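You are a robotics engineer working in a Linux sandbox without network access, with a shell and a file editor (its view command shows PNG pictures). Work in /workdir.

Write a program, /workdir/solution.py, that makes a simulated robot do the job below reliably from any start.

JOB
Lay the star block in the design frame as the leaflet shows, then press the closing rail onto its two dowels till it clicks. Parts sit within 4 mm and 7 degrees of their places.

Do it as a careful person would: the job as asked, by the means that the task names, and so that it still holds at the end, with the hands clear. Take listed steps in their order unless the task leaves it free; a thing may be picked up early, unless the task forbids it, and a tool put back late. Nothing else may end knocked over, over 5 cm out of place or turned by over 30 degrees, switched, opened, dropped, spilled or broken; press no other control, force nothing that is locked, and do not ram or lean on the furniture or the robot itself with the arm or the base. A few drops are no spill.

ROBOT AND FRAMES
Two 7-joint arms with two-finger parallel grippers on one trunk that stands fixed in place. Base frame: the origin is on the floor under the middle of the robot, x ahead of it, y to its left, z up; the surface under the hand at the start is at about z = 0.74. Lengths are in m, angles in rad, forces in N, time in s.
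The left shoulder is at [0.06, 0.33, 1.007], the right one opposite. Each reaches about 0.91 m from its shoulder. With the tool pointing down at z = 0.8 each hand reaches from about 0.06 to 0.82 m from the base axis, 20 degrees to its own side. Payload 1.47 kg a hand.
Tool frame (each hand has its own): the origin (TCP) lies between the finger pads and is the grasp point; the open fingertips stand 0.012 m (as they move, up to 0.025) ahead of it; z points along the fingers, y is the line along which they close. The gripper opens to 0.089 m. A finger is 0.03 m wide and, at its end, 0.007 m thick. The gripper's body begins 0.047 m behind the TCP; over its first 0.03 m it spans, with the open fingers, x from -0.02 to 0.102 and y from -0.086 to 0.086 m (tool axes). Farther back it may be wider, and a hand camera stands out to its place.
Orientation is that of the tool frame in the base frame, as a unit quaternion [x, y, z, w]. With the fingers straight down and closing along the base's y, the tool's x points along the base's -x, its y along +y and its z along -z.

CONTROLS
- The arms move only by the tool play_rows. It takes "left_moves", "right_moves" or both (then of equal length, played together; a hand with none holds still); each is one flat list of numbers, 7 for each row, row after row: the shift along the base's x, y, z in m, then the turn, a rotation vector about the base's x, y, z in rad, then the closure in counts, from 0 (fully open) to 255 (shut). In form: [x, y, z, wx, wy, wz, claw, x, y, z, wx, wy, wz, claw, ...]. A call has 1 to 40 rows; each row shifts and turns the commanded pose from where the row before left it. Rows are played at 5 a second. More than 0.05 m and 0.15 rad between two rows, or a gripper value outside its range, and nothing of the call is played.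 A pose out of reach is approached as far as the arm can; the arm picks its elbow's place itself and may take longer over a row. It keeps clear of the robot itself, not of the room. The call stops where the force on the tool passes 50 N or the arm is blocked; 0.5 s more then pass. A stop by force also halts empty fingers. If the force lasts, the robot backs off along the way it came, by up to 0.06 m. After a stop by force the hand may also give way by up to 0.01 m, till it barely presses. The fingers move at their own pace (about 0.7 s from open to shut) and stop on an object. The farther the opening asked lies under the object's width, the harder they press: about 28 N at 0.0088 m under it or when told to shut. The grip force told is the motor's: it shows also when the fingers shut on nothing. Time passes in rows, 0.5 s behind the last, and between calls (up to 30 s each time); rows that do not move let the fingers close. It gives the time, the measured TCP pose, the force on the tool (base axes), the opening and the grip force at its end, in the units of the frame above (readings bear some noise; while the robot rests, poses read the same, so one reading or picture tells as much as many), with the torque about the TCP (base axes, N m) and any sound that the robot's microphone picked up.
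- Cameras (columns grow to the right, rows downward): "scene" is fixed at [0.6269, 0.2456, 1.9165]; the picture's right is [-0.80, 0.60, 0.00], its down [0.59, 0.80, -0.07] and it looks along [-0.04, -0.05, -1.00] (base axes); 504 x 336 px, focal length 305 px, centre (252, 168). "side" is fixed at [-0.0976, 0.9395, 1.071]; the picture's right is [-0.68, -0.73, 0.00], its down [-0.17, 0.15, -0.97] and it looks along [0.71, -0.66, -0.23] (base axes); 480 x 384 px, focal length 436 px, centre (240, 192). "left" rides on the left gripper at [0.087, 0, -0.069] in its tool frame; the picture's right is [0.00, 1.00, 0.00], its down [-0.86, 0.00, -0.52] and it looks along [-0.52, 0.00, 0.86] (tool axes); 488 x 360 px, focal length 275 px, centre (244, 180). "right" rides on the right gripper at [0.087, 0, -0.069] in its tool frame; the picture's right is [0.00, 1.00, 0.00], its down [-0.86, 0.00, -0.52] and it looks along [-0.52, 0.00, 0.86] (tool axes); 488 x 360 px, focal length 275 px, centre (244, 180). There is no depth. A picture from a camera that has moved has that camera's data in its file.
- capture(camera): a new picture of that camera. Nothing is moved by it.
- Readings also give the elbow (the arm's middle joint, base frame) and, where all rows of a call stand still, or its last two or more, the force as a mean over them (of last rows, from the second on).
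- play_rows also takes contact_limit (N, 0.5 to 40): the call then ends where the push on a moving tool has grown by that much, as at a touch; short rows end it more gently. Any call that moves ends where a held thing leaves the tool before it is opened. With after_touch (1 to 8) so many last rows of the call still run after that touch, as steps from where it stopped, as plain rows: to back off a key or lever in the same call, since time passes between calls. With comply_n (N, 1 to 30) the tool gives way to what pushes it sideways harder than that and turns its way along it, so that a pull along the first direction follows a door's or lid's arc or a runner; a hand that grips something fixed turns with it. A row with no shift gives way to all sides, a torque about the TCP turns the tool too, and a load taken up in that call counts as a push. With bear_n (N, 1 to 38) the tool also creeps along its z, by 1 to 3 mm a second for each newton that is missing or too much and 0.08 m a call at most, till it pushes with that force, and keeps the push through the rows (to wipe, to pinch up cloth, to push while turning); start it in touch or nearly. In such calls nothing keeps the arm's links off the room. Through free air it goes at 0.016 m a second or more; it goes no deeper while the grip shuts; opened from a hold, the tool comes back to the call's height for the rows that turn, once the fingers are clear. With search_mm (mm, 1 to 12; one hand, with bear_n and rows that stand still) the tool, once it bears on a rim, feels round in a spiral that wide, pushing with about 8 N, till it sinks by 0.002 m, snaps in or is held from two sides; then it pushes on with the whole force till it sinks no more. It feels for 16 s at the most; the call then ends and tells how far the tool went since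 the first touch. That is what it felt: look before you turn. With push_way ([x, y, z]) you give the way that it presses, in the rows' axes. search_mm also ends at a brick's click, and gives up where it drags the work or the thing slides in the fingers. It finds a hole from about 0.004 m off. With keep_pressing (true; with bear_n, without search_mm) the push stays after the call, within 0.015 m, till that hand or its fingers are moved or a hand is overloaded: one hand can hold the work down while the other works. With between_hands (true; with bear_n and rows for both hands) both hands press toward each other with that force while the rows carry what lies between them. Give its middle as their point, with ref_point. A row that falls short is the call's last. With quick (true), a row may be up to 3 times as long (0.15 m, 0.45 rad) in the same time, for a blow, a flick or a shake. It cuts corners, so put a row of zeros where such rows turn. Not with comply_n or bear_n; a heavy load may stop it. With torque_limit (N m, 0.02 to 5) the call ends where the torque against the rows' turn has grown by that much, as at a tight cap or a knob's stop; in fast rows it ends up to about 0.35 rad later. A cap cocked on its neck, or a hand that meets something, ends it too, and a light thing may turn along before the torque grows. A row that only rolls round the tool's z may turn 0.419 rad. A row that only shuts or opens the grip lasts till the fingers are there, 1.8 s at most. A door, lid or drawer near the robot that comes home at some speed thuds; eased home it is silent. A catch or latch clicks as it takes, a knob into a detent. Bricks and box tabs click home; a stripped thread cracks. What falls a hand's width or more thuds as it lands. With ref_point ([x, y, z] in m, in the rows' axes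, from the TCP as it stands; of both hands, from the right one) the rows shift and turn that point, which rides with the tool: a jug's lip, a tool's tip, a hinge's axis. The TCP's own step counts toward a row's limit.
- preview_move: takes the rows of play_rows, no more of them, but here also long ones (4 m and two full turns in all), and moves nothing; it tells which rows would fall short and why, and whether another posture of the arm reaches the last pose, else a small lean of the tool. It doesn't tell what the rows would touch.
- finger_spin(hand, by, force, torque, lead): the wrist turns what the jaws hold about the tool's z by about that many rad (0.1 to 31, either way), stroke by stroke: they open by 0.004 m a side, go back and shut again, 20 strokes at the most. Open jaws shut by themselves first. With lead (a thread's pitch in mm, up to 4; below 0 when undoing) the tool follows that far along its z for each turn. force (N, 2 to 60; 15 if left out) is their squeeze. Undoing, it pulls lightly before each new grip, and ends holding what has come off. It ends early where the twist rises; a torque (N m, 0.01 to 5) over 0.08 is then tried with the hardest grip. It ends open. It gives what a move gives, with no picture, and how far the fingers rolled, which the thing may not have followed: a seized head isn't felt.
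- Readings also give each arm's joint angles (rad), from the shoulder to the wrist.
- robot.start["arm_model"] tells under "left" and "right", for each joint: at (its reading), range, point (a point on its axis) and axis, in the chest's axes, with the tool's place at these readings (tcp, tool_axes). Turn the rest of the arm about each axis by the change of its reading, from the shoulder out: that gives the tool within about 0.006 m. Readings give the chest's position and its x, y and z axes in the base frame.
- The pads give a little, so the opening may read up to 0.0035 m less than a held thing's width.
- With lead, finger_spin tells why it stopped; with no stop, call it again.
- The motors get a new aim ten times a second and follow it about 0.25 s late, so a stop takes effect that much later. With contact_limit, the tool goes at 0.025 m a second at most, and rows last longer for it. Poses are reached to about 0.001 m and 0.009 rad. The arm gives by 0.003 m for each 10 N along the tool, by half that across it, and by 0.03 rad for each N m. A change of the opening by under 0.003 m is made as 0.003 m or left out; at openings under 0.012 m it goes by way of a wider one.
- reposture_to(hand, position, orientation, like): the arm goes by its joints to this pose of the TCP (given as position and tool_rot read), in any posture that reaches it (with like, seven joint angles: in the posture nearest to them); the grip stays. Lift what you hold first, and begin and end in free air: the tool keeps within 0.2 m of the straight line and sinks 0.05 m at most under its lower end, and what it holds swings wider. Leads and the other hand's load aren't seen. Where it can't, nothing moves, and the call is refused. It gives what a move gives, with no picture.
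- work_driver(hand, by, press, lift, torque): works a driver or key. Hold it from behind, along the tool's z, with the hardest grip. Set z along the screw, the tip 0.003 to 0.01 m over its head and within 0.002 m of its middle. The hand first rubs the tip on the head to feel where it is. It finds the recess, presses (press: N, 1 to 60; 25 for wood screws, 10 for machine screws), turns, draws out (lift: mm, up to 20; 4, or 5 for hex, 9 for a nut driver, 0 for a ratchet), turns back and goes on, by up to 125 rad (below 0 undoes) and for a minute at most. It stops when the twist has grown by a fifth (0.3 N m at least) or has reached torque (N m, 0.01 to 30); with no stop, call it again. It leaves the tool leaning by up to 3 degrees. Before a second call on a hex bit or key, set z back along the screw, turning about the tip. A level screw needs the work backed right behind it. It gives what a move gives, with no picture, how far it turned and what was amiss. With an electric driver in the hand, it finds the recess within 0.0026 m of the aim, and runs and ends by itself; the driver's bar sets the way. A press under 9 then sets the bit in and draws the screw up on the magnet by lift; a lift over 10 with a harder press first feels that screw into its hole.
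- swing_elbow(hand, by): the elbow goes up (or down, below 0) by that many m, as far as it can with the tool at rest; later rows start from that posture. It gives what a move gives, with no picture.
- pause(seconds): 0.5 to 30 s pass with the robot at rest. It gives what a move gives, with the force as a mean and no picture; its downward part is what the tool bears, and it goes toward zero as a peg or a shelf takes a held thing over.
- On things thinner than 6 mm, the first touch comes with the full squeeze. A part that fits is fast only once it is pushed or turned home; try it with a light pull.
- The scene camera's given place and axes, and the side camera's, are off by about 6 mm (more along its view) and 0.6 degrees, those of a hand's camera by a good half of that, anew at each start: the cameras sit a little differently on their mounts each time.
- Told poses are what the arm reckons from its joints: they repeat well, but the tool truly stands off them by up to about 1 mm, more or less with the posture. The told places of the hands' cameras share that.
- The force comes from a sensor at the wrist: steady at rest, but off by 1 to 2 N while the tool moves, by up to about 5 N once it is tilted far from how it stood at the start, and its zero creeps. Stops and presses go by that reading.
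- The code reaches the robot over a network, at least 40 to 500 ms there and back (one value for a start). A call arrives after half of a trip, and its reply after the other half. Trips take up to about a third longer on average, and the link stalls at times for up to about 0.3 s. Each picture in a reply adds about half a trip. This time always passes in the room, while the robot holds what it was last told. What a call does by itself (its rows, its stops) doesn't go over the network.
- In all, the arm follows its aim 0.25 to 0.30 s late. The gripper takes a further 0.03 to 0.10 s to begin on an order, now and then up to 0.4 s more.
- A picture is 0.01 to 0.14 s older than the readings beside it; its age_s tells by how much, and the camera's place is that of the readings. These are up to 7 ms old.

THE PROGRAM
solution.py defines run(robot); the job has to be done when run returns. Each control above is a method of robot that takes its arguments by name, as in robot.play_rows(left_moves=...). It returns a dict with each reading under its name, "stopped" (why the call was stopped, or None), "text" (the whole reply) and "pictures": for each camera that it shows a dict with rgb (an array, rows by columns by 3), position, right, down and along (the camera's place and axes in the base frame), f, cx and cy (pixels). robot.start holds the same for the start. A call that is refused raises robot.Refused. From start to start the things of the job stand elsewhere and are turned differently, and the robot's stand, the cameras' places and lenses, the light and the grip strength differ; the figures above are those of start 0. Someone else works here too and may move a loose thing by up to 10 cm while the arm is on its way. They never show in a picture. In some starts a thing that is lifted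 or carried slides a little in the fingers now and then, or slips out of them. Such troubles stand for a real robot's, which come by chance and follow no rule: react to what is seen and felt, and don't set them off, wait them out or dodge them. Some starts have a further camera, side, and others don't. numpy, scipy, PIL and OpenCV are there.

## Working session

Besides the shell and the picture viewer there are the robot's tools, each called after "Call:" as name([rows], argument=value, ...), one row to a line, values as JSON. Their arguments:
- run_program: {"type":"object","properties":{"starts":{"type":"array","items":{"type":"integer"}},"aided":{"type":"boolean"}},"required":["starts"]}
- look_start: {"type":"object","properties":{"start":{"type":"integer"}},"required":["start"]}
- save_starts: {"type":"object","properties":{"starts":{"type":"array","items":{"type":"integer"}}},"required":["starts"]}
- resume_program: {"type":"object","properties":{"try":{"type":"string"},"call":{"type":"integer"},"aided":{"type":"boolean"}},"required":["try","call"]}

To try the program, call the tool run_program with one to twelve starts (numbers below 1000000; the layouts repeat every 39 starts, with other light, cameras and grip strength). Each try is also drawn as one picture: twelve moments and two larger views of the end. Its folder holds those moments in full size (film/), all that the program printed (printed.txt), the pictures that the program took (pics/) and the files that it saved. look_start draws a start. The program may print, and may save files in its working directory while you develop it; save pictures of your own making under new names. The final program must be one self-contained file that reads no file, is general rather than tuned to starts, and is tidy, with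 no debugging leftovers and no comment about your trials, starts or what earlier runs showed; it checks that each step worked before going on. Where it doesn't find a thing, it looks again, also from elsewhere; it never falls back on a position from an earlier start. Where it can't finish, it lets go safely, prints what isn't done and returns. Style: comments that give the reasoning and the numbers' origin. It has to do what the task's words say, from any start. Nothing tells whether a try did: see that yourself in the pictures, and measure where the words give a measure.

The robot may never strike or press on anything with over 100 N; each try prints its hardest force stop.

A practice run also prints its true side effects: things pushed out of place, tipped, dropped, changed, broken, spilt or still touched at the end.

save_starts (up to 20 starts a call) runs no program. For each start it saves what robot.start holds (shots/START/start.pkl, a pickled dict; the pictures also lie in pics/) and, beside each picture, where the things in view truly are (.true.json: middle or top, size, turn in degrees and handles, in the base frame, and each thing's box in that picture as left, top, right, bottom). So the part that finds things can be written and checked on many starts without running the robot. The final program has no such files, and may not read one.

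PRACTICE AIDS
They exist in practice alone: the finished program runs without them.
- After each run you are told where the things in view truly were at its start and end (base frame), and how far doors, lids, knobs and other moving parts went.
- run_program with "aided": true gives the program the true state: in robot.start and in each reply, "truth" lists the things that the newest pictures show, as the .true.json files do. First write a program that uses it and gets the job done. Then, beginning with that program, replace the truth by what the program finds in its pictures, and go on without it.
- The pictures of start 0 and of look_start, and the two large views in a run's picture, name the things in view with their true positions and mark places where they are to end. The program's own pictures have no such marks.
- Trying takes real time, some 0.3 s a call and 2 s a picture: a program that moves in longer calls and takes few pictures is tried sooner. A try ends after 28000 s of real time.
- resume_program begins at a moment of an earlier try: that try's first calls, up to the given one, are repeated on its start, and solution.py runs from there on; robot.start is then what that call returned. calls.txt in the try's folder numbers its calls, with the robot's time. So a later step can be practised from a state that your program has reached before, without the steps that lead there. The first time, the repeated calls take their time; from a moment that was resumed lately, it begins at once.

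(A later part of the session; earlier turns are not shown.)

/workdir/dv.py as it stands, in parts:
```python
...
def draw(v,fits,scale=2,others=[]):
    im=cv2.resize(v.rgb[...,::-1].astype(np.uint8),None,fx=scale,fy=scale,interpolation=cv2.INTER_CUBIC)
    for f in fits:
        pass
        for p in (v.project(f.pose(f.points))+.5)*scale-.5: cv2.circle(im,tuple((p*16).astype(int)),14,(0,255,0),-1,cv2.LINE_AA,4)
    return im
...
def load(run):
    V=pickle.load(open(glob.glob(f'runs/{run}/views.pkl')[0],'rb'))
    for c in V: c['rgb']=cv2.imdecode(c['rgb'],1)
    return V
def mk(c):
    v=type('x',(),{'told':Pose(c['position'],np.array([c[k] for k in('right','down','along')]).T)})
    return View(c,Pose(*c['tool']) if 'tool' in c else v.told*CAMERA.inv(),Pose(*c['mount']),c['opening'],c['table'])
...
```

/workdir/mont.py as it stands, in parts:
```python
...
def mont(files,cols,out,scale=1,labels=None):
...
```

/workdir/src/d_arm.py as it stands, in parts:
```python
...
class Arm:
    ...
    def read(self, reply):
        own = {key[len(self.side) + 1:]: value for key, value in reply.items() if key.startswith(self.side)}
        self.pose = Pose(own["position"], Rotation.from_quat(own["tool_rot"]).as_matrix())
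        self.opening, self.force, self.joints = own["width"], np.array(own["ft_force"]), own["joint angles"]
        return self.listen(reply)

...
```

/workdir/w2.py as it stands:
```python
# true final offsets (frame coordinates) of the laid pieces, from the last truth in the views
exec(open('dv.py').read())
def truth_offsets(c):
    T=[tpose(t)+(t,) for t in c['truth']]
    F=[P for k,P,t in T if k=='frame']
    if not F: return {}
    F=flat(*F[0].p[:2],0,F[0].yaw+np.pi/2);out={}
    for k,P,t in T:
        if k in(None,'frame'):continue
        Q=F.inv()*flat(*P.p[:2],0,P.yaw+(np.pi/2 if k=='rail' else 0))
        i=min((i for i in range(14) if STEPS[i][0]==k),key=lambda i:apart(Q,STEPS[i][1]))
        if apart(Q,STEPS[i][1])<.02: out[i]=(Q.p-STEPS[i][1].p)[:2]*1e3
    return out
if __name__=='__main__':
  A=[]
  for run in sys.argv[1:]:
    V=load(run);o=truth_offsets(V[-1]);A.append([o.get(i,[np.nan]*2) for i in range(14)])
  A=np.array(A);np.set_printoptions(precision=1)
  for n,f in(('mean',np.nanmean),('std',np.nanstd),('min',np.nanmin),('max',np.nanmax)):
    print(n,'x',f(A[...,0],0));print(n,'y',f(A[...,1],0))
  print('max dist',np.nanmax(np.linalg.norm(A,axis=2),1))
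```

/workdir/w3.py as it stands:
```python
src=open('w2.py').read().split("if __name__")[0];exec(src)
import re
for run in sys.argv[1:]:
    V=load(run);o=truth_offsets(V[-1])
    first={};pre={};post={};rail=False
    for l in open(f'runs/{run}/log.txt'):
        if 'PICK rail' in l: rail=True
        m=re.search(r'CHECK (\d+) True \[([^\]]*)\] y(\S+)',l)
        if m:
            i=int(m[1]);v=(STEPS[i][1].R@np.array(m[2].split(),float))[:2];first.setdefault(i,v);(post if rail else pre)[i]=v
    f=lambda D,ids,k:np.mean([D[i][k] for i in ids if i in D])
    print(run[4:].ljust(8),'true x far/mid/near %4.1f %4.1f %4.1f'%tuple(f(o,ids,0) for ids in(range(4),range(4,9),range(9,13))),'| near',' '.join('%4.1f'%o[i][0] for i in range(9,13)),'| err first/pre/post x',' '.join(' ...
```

Call:
run_program(starts=[60,61,62,63,64,65,66,67,68,70,71,72], aided=true)

```text
start 60: the program ran to its end; ended at 795 s after 458 calls; force stops 0; side effects: none; picture: runs/017_start60/film.png
truly, at the start (base frame, m): design frame middle [0.571, 0.077, 0.755], turned -87.0 degrees; yellow square patch middle [0.575, 0.385, 0.759], turned -76.0 degrees; blue square patch middle [0.443, 0.413, 0.759], turned -170.0 degrees; red triangle patch middle [0.409, -0.124, 0.757], turned -122.0 degrees; white triangle patch middle [0.483, -0.228, 0.759], turned -92.0 degrees; blue square patch middle [0.466, 0.315, 0.759], turned 6.0 degrees; red triangle patch middle [0.566, -0.23, 0.759], turned 4.0 degrees; white triangle patch middle [0.471, -0.355, 0.759], turned -66.0 degrees; blue square patch middle [0.581, 0.497, 0.759], turned -128.0 degrees; red triangle patch middle [0.6, -0.357, 0.76], turned 72.0 degrees; white triangle patch middle [0.567, -0.144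, 0.759], turned 179.0 degrees; blue square patch middle [0.575, 0.288, 0.759], turned -20.0 degrees; red triangle patch middle [0.725, -0.275, 0.752], turned -62.0 degrees; white triangle patch middle [0.689, -0.163, 0.762], turned 131.0 degrees; closing rail middle [0.697, 0.415, 0.756], turned 91.0 degrees; star block triangle parts board middle [0.567, -0.229, 0.744], turned -89.0 degrees
truly, at the end (base frame, m): design frame middle [0.572, 0.077, 0.755], turned -87.0 degrees; yellow square patch middle [0.572, 0.077, 0.77], turned -87.0 degrees; blue square patch middle [0.506, 0.138, 0.771], turned -177.0 degrees; red triangle patch middle [0.575, 0.014, 0.771], turned -85.0 degrees; white triangle patch middle [0.568, 0.143, 0.771], turned -87.0 degrees; blue square patch middle [0.632, 0.145, 0.771], turned 3.0 degrees; red triangle patch middle [0.634, 0.08, 0.771], turned 3.0 degrees; white triangle patch middle [0.508, 0.071, 0.771], turned 3.0 degrees; blue square patch middle [0.64, 0.016, 0.77], turned -176.0 degrees; red triangle patch middle [0.57, 0.14, 0.771], turned 93.0 degrees; white triangle patch middle [0.636, 0.082, 0.771], turned -178.0 degrees; blue square patch middle [0.513, 0.009, 0.771], turned -87.0 degrees; red triangle patch middle [0.51, 0.074, 0.771], turned -177.0 degrees; white triangle patch middle [0.579, 0.012, 0.771], turned 94.0 degrees; closing rail middle [0.466, 0.071, 0.767], turned -87.0 degrees; doll quilt middle [0.591, -0.482, 0.759], its own corners [[0.567, -0.524, 0.741], [0.502, -0.471, 0.741], [0.723, -0.482, 0.741], [0.675, -0.597, 0.741]], 26% lying open
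Looking again: the blue part does not go into its place.
Looking again: the rail has not clicked.
Looking again: the rail has not clicked.
Looking again: the rail has not clicked.
Looking again: the rail has not clicked.
Looking again: the rail has not clicked.
Done: the star block is laid and the rail has clicked home.
t 794.9 views 123

start 61: the program ran to its end; ended at 648 s after 393 calls; force stops 0; side effects: none; picture: runs/017_start61/film.png
truly, at the start (base frame, m): design frame middle [0.608, 0.018, 0.755], turned -92.0 degrees; yellow square patch middle [0.636, 0.305, 0.759], turned -87.0 degrees; blue square patch middle [0.658, 0.515, 0.751], turned -98.0 degrees; red triangle patch middle [0.543, -0.184, 0.759], turned -89.0 degrees; white triangle patch middle [0.542, -0.267, 0.759], turned -94.0 degrees; blue square patch middle [0.509, 0.234, 0.759], turned -97.0 degrees; red triangle patch middle [0.625, -0.271, 0.759], turned 2.0 degrees; white triangle patch middle [0.459, -0.392, 0.756], turned -116.0 degrees; blue square patch middle [0.686, 0.201, 0.759], turned 110.0 degrees; red triangle patch middle [0.581, -0.41, 0.758], turned 94.0 degrees; white triangle patch middle [0.629, -0.185, 0.759], turned 177.0 degrees; blue square patch middle [0.591, 0.219, 0.759], turned 85.0 degrees; red triangle patch middle [0.83, -0.355, 0.752], turned -11.0 degrees; white triangle patch middle [0.709, -0.187, 0.759], turned -88.0 degrees; closing rail middle [0.803, 0.308, 0.754], turned -7.0 degrees; star block triangle parts board middle [0.626, -0.269, 0.744], turned -91.0 degrees
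truly, at the end (base frame, m): design frame middle [0.608, 0.018, 0.755], turned -92.0 degrees; yellow square patch middle [0.609, 0.018, 0.771], turned -92.0 degrees; blue square patch middle [0.543, -0.044, 0.77], turned 178.0 degrees; red triangle patch middle [0.606, -0.045, 0.771], turned -92.0 degrees; white triangle patch middle [0.608, -0.047, 0.771], turned 88.0 degrees; blue square patch middle [0.548, 0.084, 0.771], turned -92.0 degrees; red triangle patch middle [0.67, 0.015, 0.771], turned -2.0 degrees; white triangle patch middle [0.673, 0.018, 0.771], turned 179.0 degrees; blue square patch middle [0.67, -0.048, 0.771], turned 89.0 degrees; red triangle patch middle [0.612, 0.08, 0.771], turned 89.0 degrees; white triangle patch middle [0.609, 0.082, 0.771], turned -92.0 degrees; blue square patch middle [0.674, 0.08, 0.77], turned 88.0 degrees; red triangle patch middle [0.547, 0.021, 0.771], turned 178.0 degrees; white triangle patch middle [0.545, 0.017, 0.771], turned -2.0 degrees; closing rail middle [0.502, 0.021, 0.767], turned -92.0 degrees; doll quilt middle [0.641, -0.53, 0.759], its own corners [[0.616, -0.573, 0.741], [0.552, -0.521, 0.741], [0.773, -0.532, 0.741], [0.725, -0.647, 0.741]], 26% lying open
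Looking again: stopped in row 4 (left hand): the held thing left the tool; the commanded pose is now the measured one.
Looking again: the rail has not clicked.
Looking again: the rail has not clicked.
Looking again: the rail has not clicked.
Done: the star block is laid and the rail has clicked home.
t 647.6 views 116

start 62: the program ran to its end; ended at 560 s after 322 calls; force stops 0; side effects: none; picture: runs/017_start62/film.png
truly, at the start (base frame, m): design frame middle [0.605, 0.018, 0.755], turned -98.0 degrees; yellow square patch middle [0.586, 0.305, 0.759], turned -87.0 degrees; blue square patch middle [0.342, 0.284, 0.751], turned 0.0 degrees; red triangle patch middle [0.35, 0.027, 0.752], turned -68.0 degrees; white triangle patch middle [0.449, -0.213, 0.761], turned -36.0 degrees; blue square patch middle [0.359, 0.435, 0.751], turned 177.0 degrees; red triangle patch middle [0.572, -0.279, 0.759], turned 0.0 degrees; white triangle patch middle [0.488, -0.358, 0.759], turned 89.0 degrees; blue square patch middle [0.589, 0.425, 0.759], turned 86.0 degrees; red triangle patch middle [0.636, -0.415, 0.759], turned 6.0 degrees; white triangle patch middle [0.579, -0.193, 0.759], turned 175.0 degrees; blue square patch middle [0.433, 0.214, 0.757], turned -126.0 degrees; red triangle patch middle [0.813, -0.301, 0.752], turned -60.0 degrees; white triangle patch middle [0.659, -0.197, 0.759], turned -90.0 degrees; closing rail middle [0.768, 0.358, 0.748], turned 117.0 degrees; star block triangle parts board middle [0.573, -0.277, 0.744], turned -93.0 degrees
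truly, at the end (base frame, m): design frame middle [0.605, 0.018, 0.755], turned -98.0 degrees; yellow square patch middle [0.605, 0.018, 0.77], turned -98.0 degrees; blue square patch middle [0.552, 0.09, 0.771], turned -8.0 degrees; red triangle patch middle [0.667, 0.008, 0.771], turned -8.0 degrees; white triangle patch middle [0.614, 0.083, 0.771], turned -98.0 degrees; blue square patch middle [0.535, -0.036, 0.771], turned -8.0 degrees; red triangle patch middle [0.596, -0.044, 0.771], turned -98.0 degrees; white triangle patch middle [0.599, -0.047, 0.771], turned 82.0 degrees; blue square patch middle [0.677, 0.073, 0.77], turned 82.0 degrees; red triangle patch middle [0.616, 0.081, 0.771], turned 82.0 degrees; white triangle patch middle [0.67, 0.011, 0.771], turned 173.0 degrees; blue square patch middle [0.66, -0.054, 0.77], turned 172.0 degrees; red triangle patch middle [0.545, 0.028, 0.771], turned 172.0 degrees; white triangle patch middle [0.542, 0.025, 0.771], turned -7.0 degrees; closing rail middle [0.5, 0.033, 0.767], turned -98.0 degrees; doll quilt middle [0.591, -0.532, 0.759], its own corners [[0.567, -0.574, 0.741], [0.502, -0.521, 0.741], [0.723, -0.532, 0.741], [0.675, -0.647, 0.741]], 26% lying open
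Looking again: stopped in row 4 (right hand): the held thing left the tool; the commanded pose is now the measured one.
Done: the star block is laid and the rail has clicked home.
t 559.7 views 108

start 63: the program ran to its end; ended at 2833 s after 907 calls; force stops 0; side effects: none; picture: runs/017_start63/film.png
truly, at the start (base frame, m): design frame middle [0.604, 0.102, 0.755], turned -87.0 degrees; yellow square patch middle [0.562, 0.414, 0.759], turned -91.0 degrees; blue square patch middle [0.456, 0.446, 0.759], turned -4.0 degrees; red triangle patch middle [0.481, -0.091, 0.759], turned -88.0 degrees; white triangle patch middle [0.482, -0.174, 0.759], turned -93.0 degrees; blue square patch middle [0.581, 0.288, 0.759], turned -4.0 degrees; red triangle patch middle [0.565, -0.176, 0.759], turned 3.0 degrees; white triangle patch middle [0.352, -0.292, 0.752], turned 98.0 degrees; blue square patch middle [0.589, 0.502, 0.759], turned -90.0 degrees; red triangle patch middle [0.565, -0.256, 0.759], turned -92.0 degrees; white triangle patch middle [0.567, -0.091, 0.759], turned 178.0 degrees; blue square patch middle [0.546, 0.616, 0.751], turned -63.0 degrees; red triangle patch middle [0.782, -0.191, 0.752], turned -39.0 degrees; white triangle patch middle [0.647, -0.09, 0.759], turned -87.0 degrees; closing rail middle [0.665, 0.387, 0.756], turned 75.0 degrees; star block triangle parts board middle [0.566, -0.175, 0.744], turned -90.0 degrees
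truly, at the end (base frame, m): design frame middle [0.605, 0.102, 0.755], turned -87.0 degrees; yellow square patch middle [0.605, 0.102, 0.771], turned -88.0 degrees; blue square patch middle [0.545, 0.035, 0.771], turned -87.0 degrees; red triangle patch middle [0.604, 0.165, 0.771], turned 92.0 degrees; white triangle patch middle [0.601, 0.168, 0.771], turned -88.0 degrees; blue square patch middle [0.665, 0.169, 0.77], turned 3.0 degrees; red triangle patch middle [0.667, 0.103, 0.771], turned 2.0 degrees; white triangle patch middle [0.669, 0.108, 0.771], turned -178.0 degrees; blue square patch middle [0.539, 0.163, 0.771], turned -87.0 degrees; red triangle patch middle [0.607, 0.039, 0.771], turned -87.0 degrees; white triangle patch middle [0.611, 0.037, 0.771], turned 93.0 degrees; blue square patch middle [0.672, 0.041, 0.77], turned -87.0 degrees; red triangle patch middle [0.544, 0.101, 0.771], turned -178.0 degrees; white triangle patch middle [0.541, 0.097, 0.771], turned 2.0 degrees; closing rail middle [0.407, 0.048, 0.75], turned -88.0 degrees; star block square parts board middle [0.562, 0.414, 0.744], turned -94.0 degrees
Looking again: stopped in row 8 (left hand): the held thing left the tool; the commanded pose is now the measured one.
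Looking again: stopped in row 8 (left hand): the held thing left the tool; the commanded pose is now the measured one.
Looking again: no rail part is to be seen within reach.
Looking again: no rail part is to be seen within reach.
Looking again: no rail part is to be seen within reach.
Looking again: no rail part is to be seen within reach.
Looking again: no rail part is to be seen within reach.
Looking again: no rail part is to be seen within reach.
Looking again: no rail part is to be seen within reach.
Looking again: no rail part is to be seen within reach.
Looking again: no rail part is to be seen within reach.
Looking again: no rail part is to be seen within reach.
Looking again: no rail part is to be seen within reach.
Looking again: no rail part is to be seen within reach.
Looking again: no rail part is to be seen within reach.
Looking again: the rail has not clicked.
Looking again: the red part does not go into its place.
Looking again: no rail part is to be seen within reach.
Looking again: no rail part is to be seen within reach.
Looking again: no rail part is to be seen within reach.
Looking again: no rail part is to be seen within reach.
Looking again: no rail part is to be seen within reach.
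Looking again: no rail part is to be seen within reach.
Looking again: no rail part is to be seen within reach.
Looking again: no rail part is to be seen within reach.
Looking again: no rail part is to be seen within reach.
Looking again: no rail part is to be seen within reach.
Looking again: no rail part is to be seen within reach.
Looking again: no rail part is to be seen within reach.
Looking again: no rail part is to be seen within reach.
Not done: rail part (step 14 of 14) not laid; rail not clicked home.
t 2832.5 views 335

start 64: the program ran to its end; ended at 854 s after 444 calls; force stops 0; side effects: none; picture: runs/017_start64/film.png
truly, at the start (base frame, m): design frame middle [0.648, 0.165, 0.755], turned -92.0 degrees; yellow square patch middle [0.697, 0.466, 0.759], turned -90.0 degrees; blue square patch middle [0.484, 0.348, 0.751], turned 85.0 degrees; red triangle patch middle [0.584, -0.026, 0.759], turned -94.0 degrees; white triangle patch middle [0.576, -0.109, 0.759], turned -99.0 degrees; blue square patch middle [0.397, 0.404, 0.751], turned 94.0 degrees; red triangle patch middle [0.658, -0.12, 0.759], turned -3.0 degrees; white triangle patch middle [0.503, -0.234, 0.752], turned -50.0 degrees; blue square patch middle [0.426, 0.535, 0.751], turned -27.0 degrees; red triangle patch middle [0.689, -0.258, 0.759], turned -160.0 degrees; white triangle patch middle [0.67, -0.035, 0.759], turned 172.0 degrees; blue square patch middle [0.701, 0.591, 0.759], turned 135.0 degrees; red triangle patch middle [0.796, -0.206, 0.757], turned 95.0 degrees; white triangle patch middle [0.75, -0.043, 0.759], turned -93.0 degrees; closing rail middle [0.802, 0.434, 0.756], turned 104.0 degrees; star block triangle parts board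 middle [0.66, -0.119, 0.744], turned -96.0 degrees
truly, at the end (base frame, m): design frame middle [0.649, 0.165, 0.755], turned -92.0 degrees; yellow square patch middle [0.649, 0.165, 0.77], turned -92.0 degrees; blue square patch middle [0.715, 0.227, 0.77], turned 88.0 degrees; red triangle patch middle [0.711, 0.16, 0.771], turned -3.0 degrees; white triangle patch middle [0.651, 0.231, 0.771], turned -92.0 degrees; blue square patch middle [0.583, 0.103, 0.771], turned -2.0 degrees; red triangle patch middle [0.653, 0.228, 0.771], turned 88.0 degrees; white triangle patch middle [0.648, 0.099, 0.771], turned 88.0 degrees; blue square patch middle [0.709, 0.098, 0.77], turned -92.0 degrees; red triangle patch middle [0.645, 0.101, 0.771], turned -93.0 degrees; white triangle patch middle [0.714, 0.163, 0.771], turned 178.0 degrees; blue square patch middle [0.589, 0.231, 0.77], turned 87.0 degrees; red triangle patch middle [0.588, 0.169, 0.771], turned 178.0 degrees; white triangle patch middle [0.586, 0.166, 0.771], turned -3.0 degrees; closing rail middle [0.543, 0.17, 0.767], turned -92.0 degrees
Looking again: the red part does not go into its place.
Looking again: the right hand fell short of its aim.
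Looking again: it found no way there; nothing moved.
Looking again: the white part does not go into its place.
Looking again: the rail has not clicked.
Looking again: the rail has not clicked.
Done: the star block is laid and the rail has clicked home.
t 853.9 views 133

start 65: the program ran to its end; ended at 985 s after 630 calls; force stops 0; side effects: none; picture: runs/017_start65/film.png
truly, at the start (base frame, m): design frame middle [0.59, 0.101, 0.755], turned -89.0 degrees; yellow square patch middle [0.569, 0.39, 0.759], turned -85.0 degrees; blue square patch middle [0.382, 0.601, 0.751], turned -153.0 degrees; red triangle patch middle [0.502, -0.08, 0.759], turned -88.0 degrees; white triangle patch middle [0.336, -0.031, 0.752], turned 5.0 degrees; blue square patch middle [0.461, 0.379, 0.759], turned 118.0 degrees; red triangle patch middle [0.585, -0.166, 0.759], turned 3.0 degrees; white triangle patch middle [0.455, -0.267, 0.76], turned -43.0 degrees; blue square patch middle [0.583, 0.516, 0.759], turned 180.0 degrees; red triangle patch middle [0.787, -0.171, 0.752], turned -25.0 degrees; white triangle patch middle [0.587, -0.08, 0.759], turned 178.0 degrees; blue square patch middle [0.51, 0.283, 0.759], turned -87.0 degrees; red triangle patch middle [0.705, -0.267, 0.759], turned -18.0 degrees; white triangle patch middle [0.668, -0.08, 0.759], turned -87.0 degrees; closing rail middle [0.645, 0.475, 0.756], turned -89.0 degrees; star block square parts board middle [0.569, 0.39, 0.744], turned -88.0 degrees
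truly, at the end (base frame, m): design frame middle [0.592, 0.1, 0.755], turned -88.0 degrees; yellow square patch middle [0.592, 0.1, 0.771], turned -88.0 degrees; blue square patch middle [0.528, 0.162, 0.771], turned -178.0 degrees; red triangle patch middle [0.593, 0.037, 0.771], turned -88.0 degrees; white triangle patch middle [0.596, 0.035, 0.771], turned 92.0 degrees; blue square patch middle [0.653, 0.166, 0.771], turned 92.0 degrees; red triangle patch middle [0.654, 0.1, 0.771], turned 2.0 degrees; white triangle patch middle [0.589, 0.166, 0.771], turned -88.0 degrees; blue square patch middle [0.531, 0.034, 0.77], turned 92.0 degrees; red triangle patch middle [0.531, 0.099, 0.771], turned -178.0 degrees; white triangle patch middle [0.656, 0.103, 0.771], turned -178.0 degrees; blue square patch middle [0.657, 0.038, 0.77], turned -88.0 degrees; red triangle patch middle [0.591, 0.163, 0.771], turned 92.0 degrees; white triangle patch middle [0.528, 0.096, 0.771], turned 2.0 degrees; closing rail middle [0.486, 0.096, 0.767], turned 92.0 degrees; doll quilt middle [0.591, -0.432, 0.759], its own corners [[0.567, -0.474, 0.741], [0.502, -0.421, 0.741], [0.723, -0.432, 0.741], [0.675, -0.547, 0.741]], 26% lying open
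Looking again: the rail has not clicked.
Looking again: the rail has not clicked.
Looking again: the rail has not clicked.
Looking again: the rail has not clicked.
Looking again: the rail has not clicked.
Looking again: the rail has not clicked.
Looking again: the rail has not clicked.
Looking again: the rail has not clicked.
Looking again: the rail has not clicked.
Looking again: the rail has not clicked.
Looking again: the rail has not clicked.
Looking again: the rail has not clicked.
Looking again: the rail has not clicked.
Looking again: the rail has not clicked.
Looking again: the rail has not clicked.
Looking again: the rail has not clicked.
Looking again: the rail has not clicked.
Done: the star block is laid and the rail has clicked home.
t 985.1 views 119

start 66: the program ran to its end; ended at 563 s after 299 calls; force stops 0; side effects: none; picture: runs/017_start66/film.png
truly, at the start (base frame, m): design frame middle [0.584, 0.24, 0.755], turned -89.0 degrees; yellow square patch middle [0.611, 0.524, 0.759], turned -88.0 degrees; blue square patch middle [0.308, 0.578, 0.751], turned -68.0 degrees; red triangle patch middle [0.389, 0.073, 0.752], turned 108.0 degrees; white triangle patch middle [0.512, -0.078, 0.759], turned -88.0 degrees; blue square patch middle [0.463, 0.484, 0.757], turned 131.0 degrees; red triangle patch middle [0.595, -0.074, 0.759], turned 8.0 degrees; white triangle patch middle [0.444, -0.237, 0.752], turned 121.0 degrees; blue square patch middle [0.612, 0.607, 0.759], turned -87.0 degrees; red triangle patch middle [0.602, -0.154, 0.759], turned -87.0 degrees; white triangle patch middle [0.59, 0.011, 0.759], turned -177.0 degrees; blue square patch middle [0.377, 0.297, 0.751], turned -162.0 degrees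; red triangle patch middle [0.72, -0.099, 0.759], turned -62.0 degrees; white triangle patch middle [0.67, 0.018, 0.759], turned -82.0 degrees; closing rail middle [0.802, 0.5, 0.753], turned -3.0 degrees; star block triangle parts board middle [0.596, -0.073, 0.744], turned -85.0 degrees
truly, at the end (base frame, m): design frame middle [0.584, 0.24, 0.755], turned -89.0 degrees; yellow square patch middle [0.584, 0.24, 0.77], turned -89.0 degrees; blue square patch middle [0.52, 0.302, 0.771], turned -178.0 degrees; red triangle patch middle [0.584, 0.302, 0.771], turned 92.0 degrees; white triangle patch middle [0.587, 0.174, 0.771], turned 91.0 degrees; blue square patch middle [0.646, 0.305, 0.77], turned 91.0 degrees; red triangle patch middle [0.646, 0.24, 0.771], turned 2.0 degrees; white triangle patch middle [0.649, 0.243, 0.771], turned -180.0 degrees; blue square patch middle [0.648, 0.177, 0.77], turned -89.0 degrees; red triangle patch middle [0.584, 0.177, 0.771], turned -88.0 degrees; white triangle patch middle [0.581, 0.305, 0.771], turned -88.0 degrees; blue square patch middle [0.522, 0.174, 0.771], turned -179.0 degrees; red triangle patch middle [0.523, 0.24, 0.771], turned -179.0 degrees; white triangle patch middle [0.52, 0.238, 0.771], turned 2.0 degrees; closing rail middle [0.478, 0.237, 0.767], turned -89.0 degrees; star block square parts board middle [0.611, 0.524, 0.744], turned -91.0 degrees
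Done: the star block is laid and the rail has clicked home.
t 562.6 views 101

start 67: the program ran to its end; ended at 485 s after 306 calls; force stops 0; side effects: none; picture: runs/017_start67/film.png
truly, at the start (base frame, m): design frame middle [0.559, 0.218, 0.755], turned -91.0 degrees; yellow square patch middle [0.586, 0.505, 0.759], turned -87.0 degrees; blue square patch middle [0.57, 0.614, 0.759], turned -7.0 degrees; red triangle patch middle [0.502, 0.02, 0.759], turned -88.0 degrees; white triangle patch middle [0.502, -0.063, 0.759], turned -93.0 degrees; blue square patch middle [0.408, 0.531, 0.751], turned 47.0 degrees; red triangle patch middle [0.585, -0.066, 0.759], turned 3.0 degrees; white triangle patch middle [0.514, -0.198, 0.759], turned 4.0 degrees; blue square patch middle [0.321, 0.334, 0.751], turned 147.0 degrees; red triangle patch middle [0.636, -0.185, 0.759], turned -127.0 degrees; white triangle patch middle [0.587, 0.02, 0.759], turned 178.0 degrees; blue square patch middle [0.72, 0.486, 0.759], turned 64.0 degrees; red triangle patch middle [0.796, -0.063, 0.752], turned -30.0 degrees; white triangle patch middle [0.711, 0.034, 0.759], turned -62.0 degrees; closing rail middle [0.57, 0.714, 0.748], turned 180.0 degrees; star block triangle parts board middle [0.586, -0.065, 0.744], turned -90.0 degrees
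truly, at the end (base frame, m): design frame middle [0.559, 0.218, 0.755], turned -91.0 degrees; yellow square patch middle [0.56, 0.217, 0.771], turned -92.0 degrees; blue square patch middle [0.621, 0.152, 0.771], turned -91.0 degrees; red triangle patch middle [0.562, 0.281, 0.771], turned 89.0 degrees; white triangle patch middle [0.56, 0.284, 0.771], turned -91.0 degrees; blue square patch middle [0.624, 0.281, 0.771], turned -1.0 degrees; red triangle patch middle [0.621, 0.215, 0.771], turned -2.0 degrees; white triangle patch middle [0.559, 0.152, 0.771], turned 89.0 degrees; blue square patch middle [0.494, 0.155, 0.771], turned 89.0 degrees; red triangle patch middle [0.556, 0.155, 0.771], turned -91.0 degrees; white triangle patch middle [0.624, 0.217, 0.771], turned 179.0 degrees; blue square patch middle [0.497, 0.283, 0.771], turned 88.0 degrees; red triangle patch middle [0.303, 0.537, 0.752], turned -5.0 degrees; white triangle patch middle [0.711, 0.034, 0.759], turned -62.0 degrees; closing rail middle [0.57, 0.714, 0.748], turned 180.0 degrees; star block square parts board middle [0.586, 0.505, 0.744], turned -90.0 degrees
Looking again: the left hand fell short of its aim.
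Looking again: it found no way there; nothing moved.
Looking again: it found no way there; nothing moved.
Looking again: it found no way there; nothing moved.
Looking again: it found no way there; nothing moved.
Looking again: it found no way there; nothing moved.
Looking again: it found no way there; nothing moved.
Looking again: it found no way there; nothing moved.
Looking again: it found no way there; nothing moved.
Looking again: it found no way there; nothing moved.
Looking again: it found no way there; nothing moved.
Looking again: it found no way there; nothing moved.
Looking again: it found no way there; nothing moved.
Looking again: it found no way there; nothing moved.
Looking again: it found no way there; nothing moved.
Looking again: it found no way there; nothing moved.
Looking again: it found no way there; nothing moved.
Looking again: it found no way there; nothing moved.
Looking again: it found no way there; nothing moved.
Looking again: it found no way there; nothing moved.
Looking again: it found no way there; nothing moved.
Looking again: it found no way there; nothing moved.
Looking again: it found no way there; nothing moved.
Looking again: it found no way there; nothing moved.
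Looking again: it found no way there; nothing moved.
Looking again: it found no way there; nothing moved.
Looking again: it found no way there; nothing moved.
Looking again: it found no way there; nothing moved.
Looking again: it found no way there; nothing moved.
Looking again: it found no way there; nothing moved.
Not done: red part (step 12 of 14) not laid; white part (step 13 of 14) not laid; rail part (step 14 of 14) not laid; rail not clicked home.
t 484.6 views 85

start 68: the program ran to its end; ended at 686 s after 335 calls; force stops 0; side effects: none; picture: runs/017_start68/film.png
truly, at the start (base frame, m): design frame middle [0.589, 0.116, 0.755], turned -90.0 degrees; yellow square patch middle [0.583, 0.44, 0.759], turned -88.0 degrees; blue square patch middle [0.465, 0.5, 0.759], turned 78.0 degrees; red triangle patch middle [0.346, 0.137, 0.752], turned 29.0 degrees; white triangle patch middle [0.427, -0.198, 0.76], turned -64.0 degrees; blue square patch middle [0.445, 0.365, 0.758], turned -114.0 degrees; red triangle patch middle [0.558, -0.174, 0.759], turned -1.0 degrees; white triangle patch middle [0.438, -0.295, 0.76], turned 81.0 degrees; blue square patch middle [0.654, 0.59, 0.756], turned 89.0 degrees; red triangle patch middle [0.641, -0.291, 0.759], turned 5.0 degrees; white triangle patch middle [0.566, -0.089, 0.759], turned 174.0 degrees; blue square patch middle [0.582, 0.357, 0.759], turned -93.0 degrees; red triangle patch middle [0.766, -0.208, 0.752], turned 101.0 degrees; white triangle patch middle [0.646, -0.094, 0.759], turned -91.0 degrees; closing rail middle [0.743, 0.429, 0.754], turned 155.0 degrees; star block triangle parts board middle [0.559, -0.173, 0.744], turned -94.0 degrees
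truly, at the end (base frame, m): design frame middle [0.589, 0.116, 0.755], turned -90.0 degrees; yellow square patch middle [0.59, 0.116, 0.77], turned -90.0 degrees; blue square patch middle [0.653, 0.053, 0.771], turned 1.0 degrees; red triangle patch middle [0.652, 0.115, 0.771], turned 0.0 degrees; white triangle patch middle [0.588, 0.182, 0.771], turned -89.0 degrees; blue square patch middle [0.526, 0.052, 0.771], turned 180.0 degrees; red triangle patch middle [0.589, 0.054, 0.771], turned -90.0 degrees; white triangle patch middle [0.592, 0.051, 0.771], turned 90.0 degrees; blue square patch middle [0.526, 0.18, 0.771], turned 91.0 degrees; red triangle patch middle [0.59, 0.179, 0.771], turned 90.0 degrees; white triangle patch middle [0.654, 0.118, 0.771], turned -179.0 degrees; blue square patch middle [0.653, 0.181, 0.77], turned -90.0 degrees; red triangle patch middle [0.529, 0.118, 0.771], turned -179.0 degrees; white triangle patch middle [0.526, 0.114, 0.771], turned 0.0 degrees; closing rail middle [0.483, 0.116, 0.767], turned 90.0 degrees; doll quilt middle [0.591, -0.432, 0.759], its own corners [[0.567, -0.474, 0.741], [0.502, -0.421, 0.741], [0.723, -0.432, 0.741], [0.675, -0.547, 0.741]], 26% lying open
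Looking again: the red part has moved.
Looking again: the right hand fell short of its aim.
Done: the star block is laid and the rail has clicked home.
t 685.6 views 110

start 70: the program ran to its end; ended at 530 s after 299 calls; force stops 0; side effects: none; picture: runs/017_start70/film.png
truly, at the start (base frame, m): design frame middle [0.611, 0.118, 0.755], turned -84.0 degrees; yellow square patch middle [0.636, 0.405, 0.759], turned -87.0 degrees; blue square patch middle [0.468, 0.593, 0.751], turned -112.0 degrees; red triangle patch middle [0.518, -0.11, 0.759], turned -81.0 degrees; white triangle patch middle [0.528, -0.192, 0.759], turned -86.0 degrees; blue square patch middle [0.337, 0.195, 0.751], turned -134.0 degrees; red triangle patch middle [0.611, -0.185, 0.759], turned 10.0 degrees; white triangle patch middle [0.513, -0.308, 0.759], turned -52.0 degrees; blue square patch middle [0.562, 0.605, 0.751], turned 85.0 degrees; red triangle patch middle [0.619, -0.295, 0.759], turned 60.0 degrees; white triangle patch middle [0.603, -0.099, 0.759], turned -175.0 degrees; blue square patch middle [0.484, 0.405, 0.756], turned 174.0 degrees; red triangle patch middle [0.872, -0.185, 0.752], turned 31.0 degrees; white triangle patch middle [0.706, -0.082, 0.759], turned -175.0 degrees; closing rail middle [0.754, 0.456, 0.756], turned -58.0 degrees; doll quilt middle [0.641, -0.432, 0.759], its own corners [[0.617, -0.475, 0.741], [0.552, -0.421, 0.741], [0.772, -0.433, 0.741], [0.724, -0.547, 0.741]], 26% lying open
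truly, at the end (base frame, m): design frame middle [0.611, 0.118, 0.755], turned -84.0 degrees; yellow square patch middle [0.611, 0.118, 0.771], turned -84.0 degrees; blue square patch middle [0.668, 0.189, 0.771], turned -174.0 degrees; red triangle patch middle [0.673, 0.123, 0.771], turned 5.0 degrees; white triangle patch middle [0.603, 0.184, 0.771], turned -84.0 degrees; blue square patch middle [0.555, 0.048, 0.771], turned -174.0 degrees; red triangle patch middle [0.617, 0.056, 0.771], turned -84.0 degrees; white triangle patch middle [0.547, 0.11, 0.771], turned 6.0 degrees; blue square patch middle [0.68, 0.061, 0.771], turned 6.0 degrees; red triangle patch middle [0.607, 0.181, 0.771], turned 96.0 degrees; white triangle patch middle [0.675, 0.126, 0.771], turned -175.0 degrees; blue square patch middle [0.542, 0.176, 0.771], turned -174.0 degrees; red triangle patch middle [0.55, 0.113, 0.771], turned -175.0 degrees; white triangle patch middle [0.619, 0.053, 0.771], turned 96.0 degrees; closing rail middle [0.505, 0.108, 0.767], turned -84.0 degrees; doll quilt middle [0.641, -0.432, 0.759], its own corners [[0.617, -0.475, 0.741], [0.552, -0.421, 0.741], [0.772, -0.433, 0.741], [0.724, -0.547, 0.741]], 26% lying open
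Done: the star block is laid and the rail has clicked home.
t 530.2 views 101

start 71: the program ran to its end; ended at 524 s after 302 calls; force stops 0; side effects: none; picture: runs/017_start71/film.png
truly, at the start (base frame, m): design frame middle [0.636, 0.215, 0.755], turned -85.0 degrees; yellow square patch middle [0.653, 0.517, 0.759], turned -85.0 degrees; blue square patch middle [0.389, 0.576, 0.751], turned 162.0 degrees; red triangle patch middle [0.581, 0.008, 0.759], turned -93.0 degrees; white triangle patch middle [0.574, -0.075, 0.759], turned -98.0 degrees; blue square patch middle [0.347, 0.353, 0.751], turned -115.0 degrees; red triangle patch middle [0.656, -0.085, 0.759], turned -2.0 degrees; white triangle patch middle [0.523, -0.163, 0.759], turned 123.0 degrees; blue square patch middle [0.601, 0.612, 0.759], turned 160.0 degrees; red triangle patch middle [0.65, -0.165, 0.759], turned -97.0 degrees; white triangle patch middle [0.666, 0.0, 0.759], turned 173.0 degrees; blue square patch middle [0.587, 0.412, 0.759], turned -139.0 degrees; red triangle patch middle [0.739, -0.158, 0.759], turned 46.0 degrees; white triangle patch middle [0.746, -0.007, 0.759], turned -92.0 degrees; closing rail middle [0.743, 0.52, 0.756], turned -88.0 degrees; doll quilt middle [0.641, -0.332, 0.759], its own corners [[0.617, -0.374, 0.741], [0.552, -0.321, 0.741], [0.773, -0.332, 0.741], [0.725, -0.447, 0.741]], 26% lying open
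truly, at the end (base frame, m): design frame middle [0.636, 0.215, 0.755], turned -84.0 degrees; yellow square patch middle [0.637, 0.215, 0.77], turned -84.0 degrees; blue square patch middle [0.706, 0.157, 0.771], turned 96.0 degrees; red triangle patch middle [0.632, 0.277, 0.771], turned 95.0 degrees; white triangle patch middle [0.645, 0.15, 0.771], turned 96.0 degrees; blue square patch middle [0.582, 0.145, 0.771], turned -84.0 degrees; red triangle patch middle [0.698, 0.22, 0.771], turned 6.0 degrees; white triangle patch middle [0.7, 0.222, 0.771], turned -175.0 degrees; blue square patch middle [0.568, 0.273, 0.771], turned 96.0 degrees; red triangle patch middle [0.643, 0.152, 0.771], turned -84.0 degrees; white triangle patch middle [0.63, 0.279, 0.771], turned -85.0 degrees; blue square patch middle [0.693, 0.285, 0.771], turned -174.0 degrees; red triangle patch middle [0.576, 0.209, 0.771], turned -174.0 degrees; white triangle patch middle [0.573, 0.206, 0.771], turned 6.0 degrees; closing rail middle [0.531, 0.204, 0.767], turned -84.0 degrees; star block square parts board middle [0.653, 0.517, 0.744], turned -88.0 degrees
Looking again: stopped in row 4 (right hand): the held thing left the tool; the commanded pose is now the measured one.
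Done: the star block is laid and the rail has clicked home.
t 523.8 views 106

start 72: the program ran to its end; ended at 558 s after 313 calls; force stops 0; side effects: none; picture: runs/017_start72/film.png
truly, at the start (base frame, m): design frame middle [0.621, 0.022, 0.755], turned -88.0 degrees; yellow square patch middle [0.636, 0.305, 0.759], turned -87.0 degrees; blue square patch middle [0.52, 0.472, 0.756], turned 60.0 degrees; red triangle patch middle [0.546, -0.184, 0.759], turned -86.0 degrees; white triangle patch middle [0.484, -0.302, 0.757], turned -105.0 degrees; blue square patch middle [0.551, 0.206, 0.759], turned -175.0 degrees; red triangle patch middle [0.632, -0.267, 0.759], turned 5.0 degrees; white triangle patch middle [0.49, -0.415, 0.757], turned -101.0 degrees; blue square patch middle [0.677, 0.484, 0.751], turned 164.0 degrees; red triangle patch middle [0.7, -0.364, 0.759], turned 70.0 degrees; white triangle patch middle [0.632, -0.181, 0.759], turned 180.0 degrees; blue square patch middle [0.376, 0.129, 0.751], turned -77.0 degrees; red triangle patch middle [0.897, -0.304, 0.752], turned -91.0 degrees; white triangle patch middle [0.712, -0.178, 0.759], turned -85.0 degrees; closing rail middle [0.804, 0.329, 0.754], turned 137.0 degrees; star block triangle parts board middle [0.633, -0.265, 0.744], turned -88.0 degrees
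truly, at the end (base frame, m): design frame middle [0.621, 0.022, 0.755], turned -89.0 degrees; yellow square patch middle [0.621, 0.022, 0.77], turned -90.0 degrees; blue square patch middle [0.557, 0.085, 0.771], turned 1.0 degrees; red triangle patch middle [0.621, -0.041, 0.771], turned -89.0 degrees; white triangle patch middle [0.686, 0.025, 0.771], turned -179.0 degrees; blue square patch middle [0.683, 0.088, 0.77], turned -179.0 degrees; red triangle patch middle [0.683, 0.022, 0.771], turned 1.0 degrees; white triangle patch middle [0.557, 0.019, 0.771], turned 1.0 degrees; blue square patch middle [0.559, -0.043, 0.771], turned 92.0 degrees; red triangle patch middle [0.621, 0.085, 0.771], turned 91.0 degrees; white triangle patch middle [0.624, -0.042, 0.771], turned 91.0 degrees; blue square patch middle [0.685, -0.041, 0.77], turned -89.0 degrees; red triangle patch middle [0.559, 0.023, 0.771], turned -179.0 degrees; white triangle patch middle [0.619, 0.087, 0.771], turned -89.0 degrees; closing rail middle [0.515, 0.02, 0.767], turned 91.0 degrees; doll quilt middle [0.641, -0.532, 0.759], its own corners [[0.617, -0.574, 0.741], [0.552, -0.521, 0.741], [0.773, -0.532, 0.741], [0.725, -0.647, 0.741]], 26% lying open
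Looking again: the right hand fell short of its aim.
Done: the star block is laid and the rail has clicked home.
t 558.1 views 107
```

```bash
cd /workdir && awk '/PRESS/{n++} n>=1 && n<=3' runs/017_start65/log.txt | grep "press F\|PRESS\|feel\|SETB\|SOUND" | sed 's/  */ /g' | cut -c1-90 | head -42; echo ...; grep -B12 SOUND runs/017_start65/log.txt | sed 's/  */ /g' | cut -c1-100; for s in 60 61 64; do echo "== $s"; grep -B1 "SOUND\|not clicked" runs/017_start$s/log.txt | grep "press F" | sed 's/  */ /g' ; grep -B2 "not clicked" runs/017_start$s/log.txt | grep "press F" | sed 's/  */ /g' ; done
```

```text
 456.1 PRESS
 460.8 feel TOUCH [0.1 0.4 9.2] F [ 0. -0.1 1. ] w 0.0
 463.1 press F [-3.3 2.7 9.4] [485.1 98. 804.1]
 464.3 press F [-3.3 2.6 12.6] [485.1 98. 804. ]
 465.5 press F [-4.3 3.3 15.1] [484.9 98.1 803.8]
 466.7 press F [-4.1 2.9 18. ] [484.8 98.1 803.8]
 467.9 press F [-5.3 2.5 22. ] [484.8 98.2 803.7]
 469.1 press F [-5.6 3.7 26. ] [484.8 98.2 803.6]
 470.2 press F [-5.1 3.5 29.4] [484.7 98.3 803.5]
 471.4 press F [-4.3 3.2 32.8] [484.6 98.3 803.5]
 472.6 press F [-6.2 4.6 37.6] [484.6 98.3 803.4]
 473.8 press F [-5.6 4. 41.1] [484.6 98.3 803.4]
 475.0 press F [-5. 3.4 44.4] [484.4 98.3 803.3]
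 477.5 SETBACK the rail has not clicked
 480.3 PRESS
 489.9 feel TOUCH [0.7 0.4 6. ] F [ 0.2 -0.1 0.3] w 0.0
 492.3 press F [-1.4 1.7 9.1] [483.1 182.9 800.8]
 493.5 press F [-2.7 2.3 12. ] [483.1 182.9 800.4]
 494.7 press F [-4.2 2. 16.7] [483.2 183. 800.2]
 495.9 press F [-4.9 3.1 21.1] [483.1 183. 800.2]
 497.0 press F [-5.1 3. 24.8] [483.1 183. 800.1]
 498.2 press F [-7.4 4. 30.1] [483.1 183.1 800. ]
 499.4 press F [-5.6 3.4 32.8] [483. 183.1 799.9]
 500.6 press F [-5.4 2.7 36.5] [482.9 183.2 799.9]
 501.8 press F [-7.2 2. 41.5] [483. 183.2 800. ]
 502.9 press F [-7.7 3. 46. ] [483. 183.3 799.9]
 505.5 SETBACK the rail has not clicked
 508.3 PRESS
 517.8 feel TOUCH [ 0.3 0.5 12.6] F [ 0.2 -0.2 -0.1] w 0.0
 521.3 press F [-0.9 1.5 8.7] [487.5 12.9 807.4]
 522.5 press F [-2.4 3.3 12.9] [487. 12.8 807.4]
 523.7 press F [-3.2 3.3 16.6] [487. 12.8 807.3]
 524.8 press F [-3.2 4.7 20.1] [486.9 12.8 807.2]
 526.0 press F [-3.9 5.1 23.6] [486.9 12.9 807.1]
 527.2 press F [-3.2 4.7 26.4] [486.8 12.9 807. ]
 528.4 press F [-3.8 4.5 29.7] [486.8 13. 807. ]
 529.6 press F [-3.2 3.9 32.5] [486.7 13. 806.9]
 530.7 press F [-3.8 3.9 36. ] [486.7 13. 806.9]
 531.9 press F [-3.2 3.8 38.7] [487. 12.8 806.7]
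 533.1 press F [-4.7 5.3 43. ] [487. 12.8 806.7]
 534.3 press F [-3.9 5. 45.8] [487. 12.8 806.7]
 536.9 SETBACK the rail has not clicked
...
 953.6 find_things [white [668.7 116.6 759.6] y-177.5 t1.1 sup 0.93 out 1.00 col 0.99 mark 1.00 shar
 953.6 find_things [rail [488.5 95.8 763.3] y92.6 t1.3 sup 0.89 out 0.80 col 1.00 mark 0.50 share 0.
 953.6 PRESS
 959.8 move left [487. 12.5 839.3] y-88.5 t0.0 err [ 0.6 -0. -0.3] 0.1 w 0.0
 961.0 move left [487. 12.5 811.3] y-88.5 t0.0 err [-0.4 0.5 -0. ] 0.1 w 0.0
 963.1 feel TOUCH [ 0.2 -0.5 4.7] F [ 0.5 -0.5 1.3] w 0.0
 965.5 press F [-1.1 1.3 7.3] [487.2 11.5 799.1]
 966.6 press F [-1.8 1. 10. ] [487.2 11.5 799.1]
 967.8 press F [-1.7 2.4 13.5] [487.1 11.5 799. ]
 969.0 press F [-2.4 2.3 16.7] [487.1 11.5 798.9]
 970.2 press F [-3.8 3.8 20.8] [487.1 11.5 798.9]
 971.4 press F [-3.3 3.4 23.4] [487. 11.5 798.8]
 972.6 SOUND heard: snap
== 60
 775.7 press F [-2.8 -3.8 43.2] [468.7 -14.8 799. ]
 599.5 press F [-4.4 1.8 45. ] [463.9 70.1 803.8]
 630.2 press F [-5.5 0.9 43.7] [459.6 154.2 806.7]
 668.4 press F [-3.1 -4.5 45. ] [469.3 -14.8 800.2]
 706.1 press F [-5.4 2.5 45.5] [464.5 69.2 803.7]
 737.8 press F [-6.4 3.1 48.4] [459.6 153.8 806.7]
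== 61
 634.6 press F [-2.7 3.4 11.8] [503.3 21. 799.9]
 542.5 press F [-5.5 4.5 45.4] [503.3 19.7 803.9]
 571.7 press F [-5. 2.6 46.2] [505.3 105.5 807.1]
 610.9 press F [-6.4 -3.2 46.3] [501. -63.9 800.1]
== 64
 839.1 press F [-5.4 2.7 23. ] [538.7 85.5 799. ]
 775.8 press F [-5.9 2.2 44.6] [541.9 170.7 803.9]
 812.5 press F [-7.3 1.3 46.1] [544.7 255.6 807. ]
```

```bash
cd /workdir && for r in runs/01[5-7]_start*/log.txt; do echo -n "$(basename $(dirname $r)) "; grep -B1 SOUND $r | grep "press F\|feel" | head -1 | sed 's/  */ /g' | cut -c1-70; echo -n; done; grep -c SOUND runs/017*/log.txt | tr '\n' ' '
```

```text
015_start0  558.1 press F [-3.8 1.3 12.5] [492.7 215.8 800. ]
015_start16  514.3 feel TOUCH [-0.4 -0.2 12.6] F [-0.4 -0.1 -0.6] w 20.0
015_start17  580.2 press F [-3.8 3.4 17.8] [471.3 169.6 800.3]
015_start18  581.9 press F [-4.3 0.9 18. ] [498.8 201. 799.6]
015_start30  574.4 press F [-5.2 0.8 18.2] [459.7 220.6 799.9]
015_start5  575.1 press F [-4.9 2.4 14.4] [519.1 60.2 800.1]
016_start41  544.1 press F [-2.7 2.2 16.5] [502.8 19.5 800.3]
016_start42  500.7 press F [-2.9 1.5 10.6] [538.5 71.5 799.6]
016_start43  558.3 press F [-1.4 1.4 7.8] [473. 152.2 799.6]
016_start45  586.5 press F [-5.1 2.9 20.2] [476.5 41. 800.3]
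016_start46  487.1 press F [-2.3 2.6 20.2] [479.2 23.2 800.1]
016_start48 016_start49  613.9 press F [-4.3 2.1 13.8] [430.9 68.4 800.2]
016_start50  616.7 press F [-2.8 3. 12.4] [435.6 17.5 800.5]
016_start52  495.1 feel TOUCH [-0.6 0.4 15.4] F [0.9 0.8 0. ] w 20.5
016_start54  496.2 press F [-5. 0.4 20.1] [507.1 176.8 801.1]
016_start58 1367.0 press F [-1.3 2.2 9.3] [444.5 55.2 800.2]
016_start59  647.8 press F [-3.5 1.3 16.8] [580.4 113.8 800. ]
017_start60  775.7 press F [-2.8 -3.8 43.2] [468.7 -14.8 799. ]
017_start61  634.6 press F [-2.7 3.4 11.8] [503.3 21. 799.9]
017_start62  545.2 press F [-2.6 2.4 12.9] [499.7 32. 799.8]
017_start63 017_start64  839.1 press F [-5.4 2.7 23. ] [538.7 85.5 799. ]
017_start65  971.4 press F [-3.3 3.4 23.4] [487. 11.5 798.8]
017_start66  544.3 press F [-4.6 0.3 12.1] [477.6 238.4 800.2]
017_start67  476.3 feel free [ -0.2 0.2 157.8] F [-0.2 0.6 0.4] w 14.1
017_start68  669.9 press F [-4.6 3. 22.1] [482.9 115.4 799.9]
017_start70  515.2 press F [-3.3 1.9 11.3] [506.9 107.4 800.2]
017_start71  502.7 feel TOUCH [ 0. -0.4 12.5] F [-0.3 -0.6 0.6] w 20.0
017_start72  536.3 feel TOUCH [ 0.3 -0.2 15.9] F [0.5 0.1 0.3] w 19.9
runs/017_start60/log.txt:1 runs/017_start61/log.txt:1 runs/017_start62/log.txt:1 runs/017_start63/log.txt:0 runs/017_start64/log.txt:1 runs/017_start65/log.txt:1 runs/017_start66/log.txt:1 runs/017_start67/log.txt:1 runs/017_start68/log.txt:1 runs/017_start70/log.txt:1 runs/017_start71/log.txt:1 runs/017_start72/log.txt:1 
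```

```bash
cd /workdir && python3 w3.py 017_start{60,61,64,65} | cut -c1-70; for s in 60 61 64 65; do echo == $s; awk '/PICK rail/{on=1} /PRESS/{on=0} on' runs/017_start$s/log.txt | grep "feel\|fit_held\|fit rail\|fit frame\|look" | tail -14 | sed 's/ out.*//; s/  */ /g' | awk '/ look /{printf "[%s]",$3;next}{print}' | tail -8; done
```

```text
start60  true x far/mid/near  0.1  0.8  0.7 | near  0.9  1.1  0.6  0.3
start61  true x far/mid/near  0.1  0.9  1.3 | near  1.3  0.8  1.6  1.6
start64  true x far/mid/near -0.3  0.2  1.0 | near  1.3 -0.2  1.6  1.3
start65  true x far/mid/near -0.6  0.2  1.1 | near  1.8  0.3  1.7  0.4
== 60
[113] 562.9 fit_held rail [697.6 414.5 794.3] y91.0 t1.2 sup 0.84
[114] 569.0 fit_held rail [464.3 71.5 792.7] y-86.4 t0.3 sup 0.93
 569.0 fit frame [571. 77.2 759.4] y3.2 t0.0 sup 0.80
[115] 570.6 fit_held rail [465.6 71.8 774.7] y-86.9 t0.4 sup 0.95
 570.6 fit frame [571. 77.2 759.8] y3.3 t0.0 sup 0.78
 574.1 feel TOUCH [ 0. -0.7 6.9] F [-0.2 -0.5 1.2] w 20.0
[116] 577.1 fit frame [571.9 77.3 759.1] y3.3 t0.1 sup 0.73
 577.1 fit rail [465.8 70.9 759.7] y93.2 t0.3 sup 0.70
== 61
[108] 505.1 fit_held rail [806.1 311.6 793. ] y9.0 t1.3 sup 0.76
[109] 510.3 fit_held rail [503. 22.6 792.6] y-92.3 t0.8 sup 0.99
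 510.3 fit frame [608. 18.3 760. ] y-1.9 t0.1 sup 0.83
[110] 511.7 fit_held rail [502.8 22.1 776. ] y-91.7 t0.2 sup 0.99
 511.7 fit frame [608. 18.5 760. ] y-1.9 t0.1 sup 0.84
 514.0 feel TOUCH [ 0.4 -0. 14. ] F [-0.5 1. 0.5] w 20.0
[111] 519.8 fit frame [608. 18.8 759. ] y-1.7 t0.0 sup 0.89
 519.8 fit rail [501.8 22.3 759.5] y88.0 t0.3 sup 0.77
== 64
[126] 737.0 fit_held rail [411. 49.1 793.4] y88.2 t0.5 sup 0.83
[127] 739.6 fit_held rail [541.9 169.4 792.6] y87.9 t0.3 sup 0.90
 739.6 fit frame [648.2 166. 758.2] y-2.3 t0.1 sup 0.76
[128] 741.6 fit_held rail [542.8 170.2 774. ] y87.4 t0.3 sup 0.93
 741.6 fit frame [648.2 164.7 760.2] y-2.3 t0.2 sup 0.38
 746.0 feel TOUCH [ 0.4 -2. 7.6] F [ 0.2 -1.4 0.1] w 19.9
[129] 749.4 fit frame [648.7 165.6 758.6] y-2.1 t0.1 sup 0.71
 749.4 fit rail [542. 166.6 759.4] y87.8 t0.1 sup 0.69
== 65
[96] 436.5 fit_held rail [646.3 475.6 792.6] y91.2 t0.4 sup 0.89
[97] 442.2 fit_held rail [485.9 97.4 792.7] y-88.2 t0.5 sup 0.92
 442.2 fit frame [591. 102.1 759.1] y1.8 t0.0 sup 0.65
[98] 443.5 fit_held rail [485.1 98.9 775.7] y-88.3 t0.5 sup 0.94
 443.5 fit frame [591. 101.6 759.1] y1.7 t0.1 sup 0.64
 446.5 feel TOUCH [-0.1 -0.6 12.8] F [-0.2 0.1 1.1] w 20.1
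[99] 456.1 fit frame [591.8 102.4 758.8] y1.9 t0.1 sup 0.82
 456.1 fit rail [485.4 98.1 759.4] y92.1 t0.4 sup 0.72
```

```bash
cd /workdir && cat > w6.py <<'E'
exec(open('dv.py').read())
ims=[];names=[]
for run,ids in (('017_start65',(99,100)),('017_start61',(111,112))):
    V=load(run)
    for i in ids:
        v=mk(V[i]);ims.append(draw(v,[],1.6) if 0 else cv2.resize(v.rgb[...,::-1].astype(np.uint8),None,fx=1.6,fy=1.6,interpolation=cv2.INTER_CUBIC));names.append(run[-2:]+':%d'%i)
        print([ (t['centre'],t['yaw'],t.get('tilt')) for t in V[i]['truth'] if 'rail' in t['name'] or 'frame' in t['name']])
mont(ims,2,'v/a.png',1,names)
E
python3 w6.py
```

```text
[([0.59, 0.101, 0.755], -88.0, 0), ([0.485, 0.098, 0.772], 92.0, 3)]
[([0.591, 0.101, 0.755], -88.0, 0), ([0.485, 0.098, 0.772], 92.0, 3)]
[([0.608, 0.018, 0.755], -92.0, 0), ([0.502, 0.021, 0.772], -92.0, 3)]
[([0.608, 0.018, 0.755], -92.0, 0), ([0.502, 0.021, 0.772], -92.0, 3)]
```

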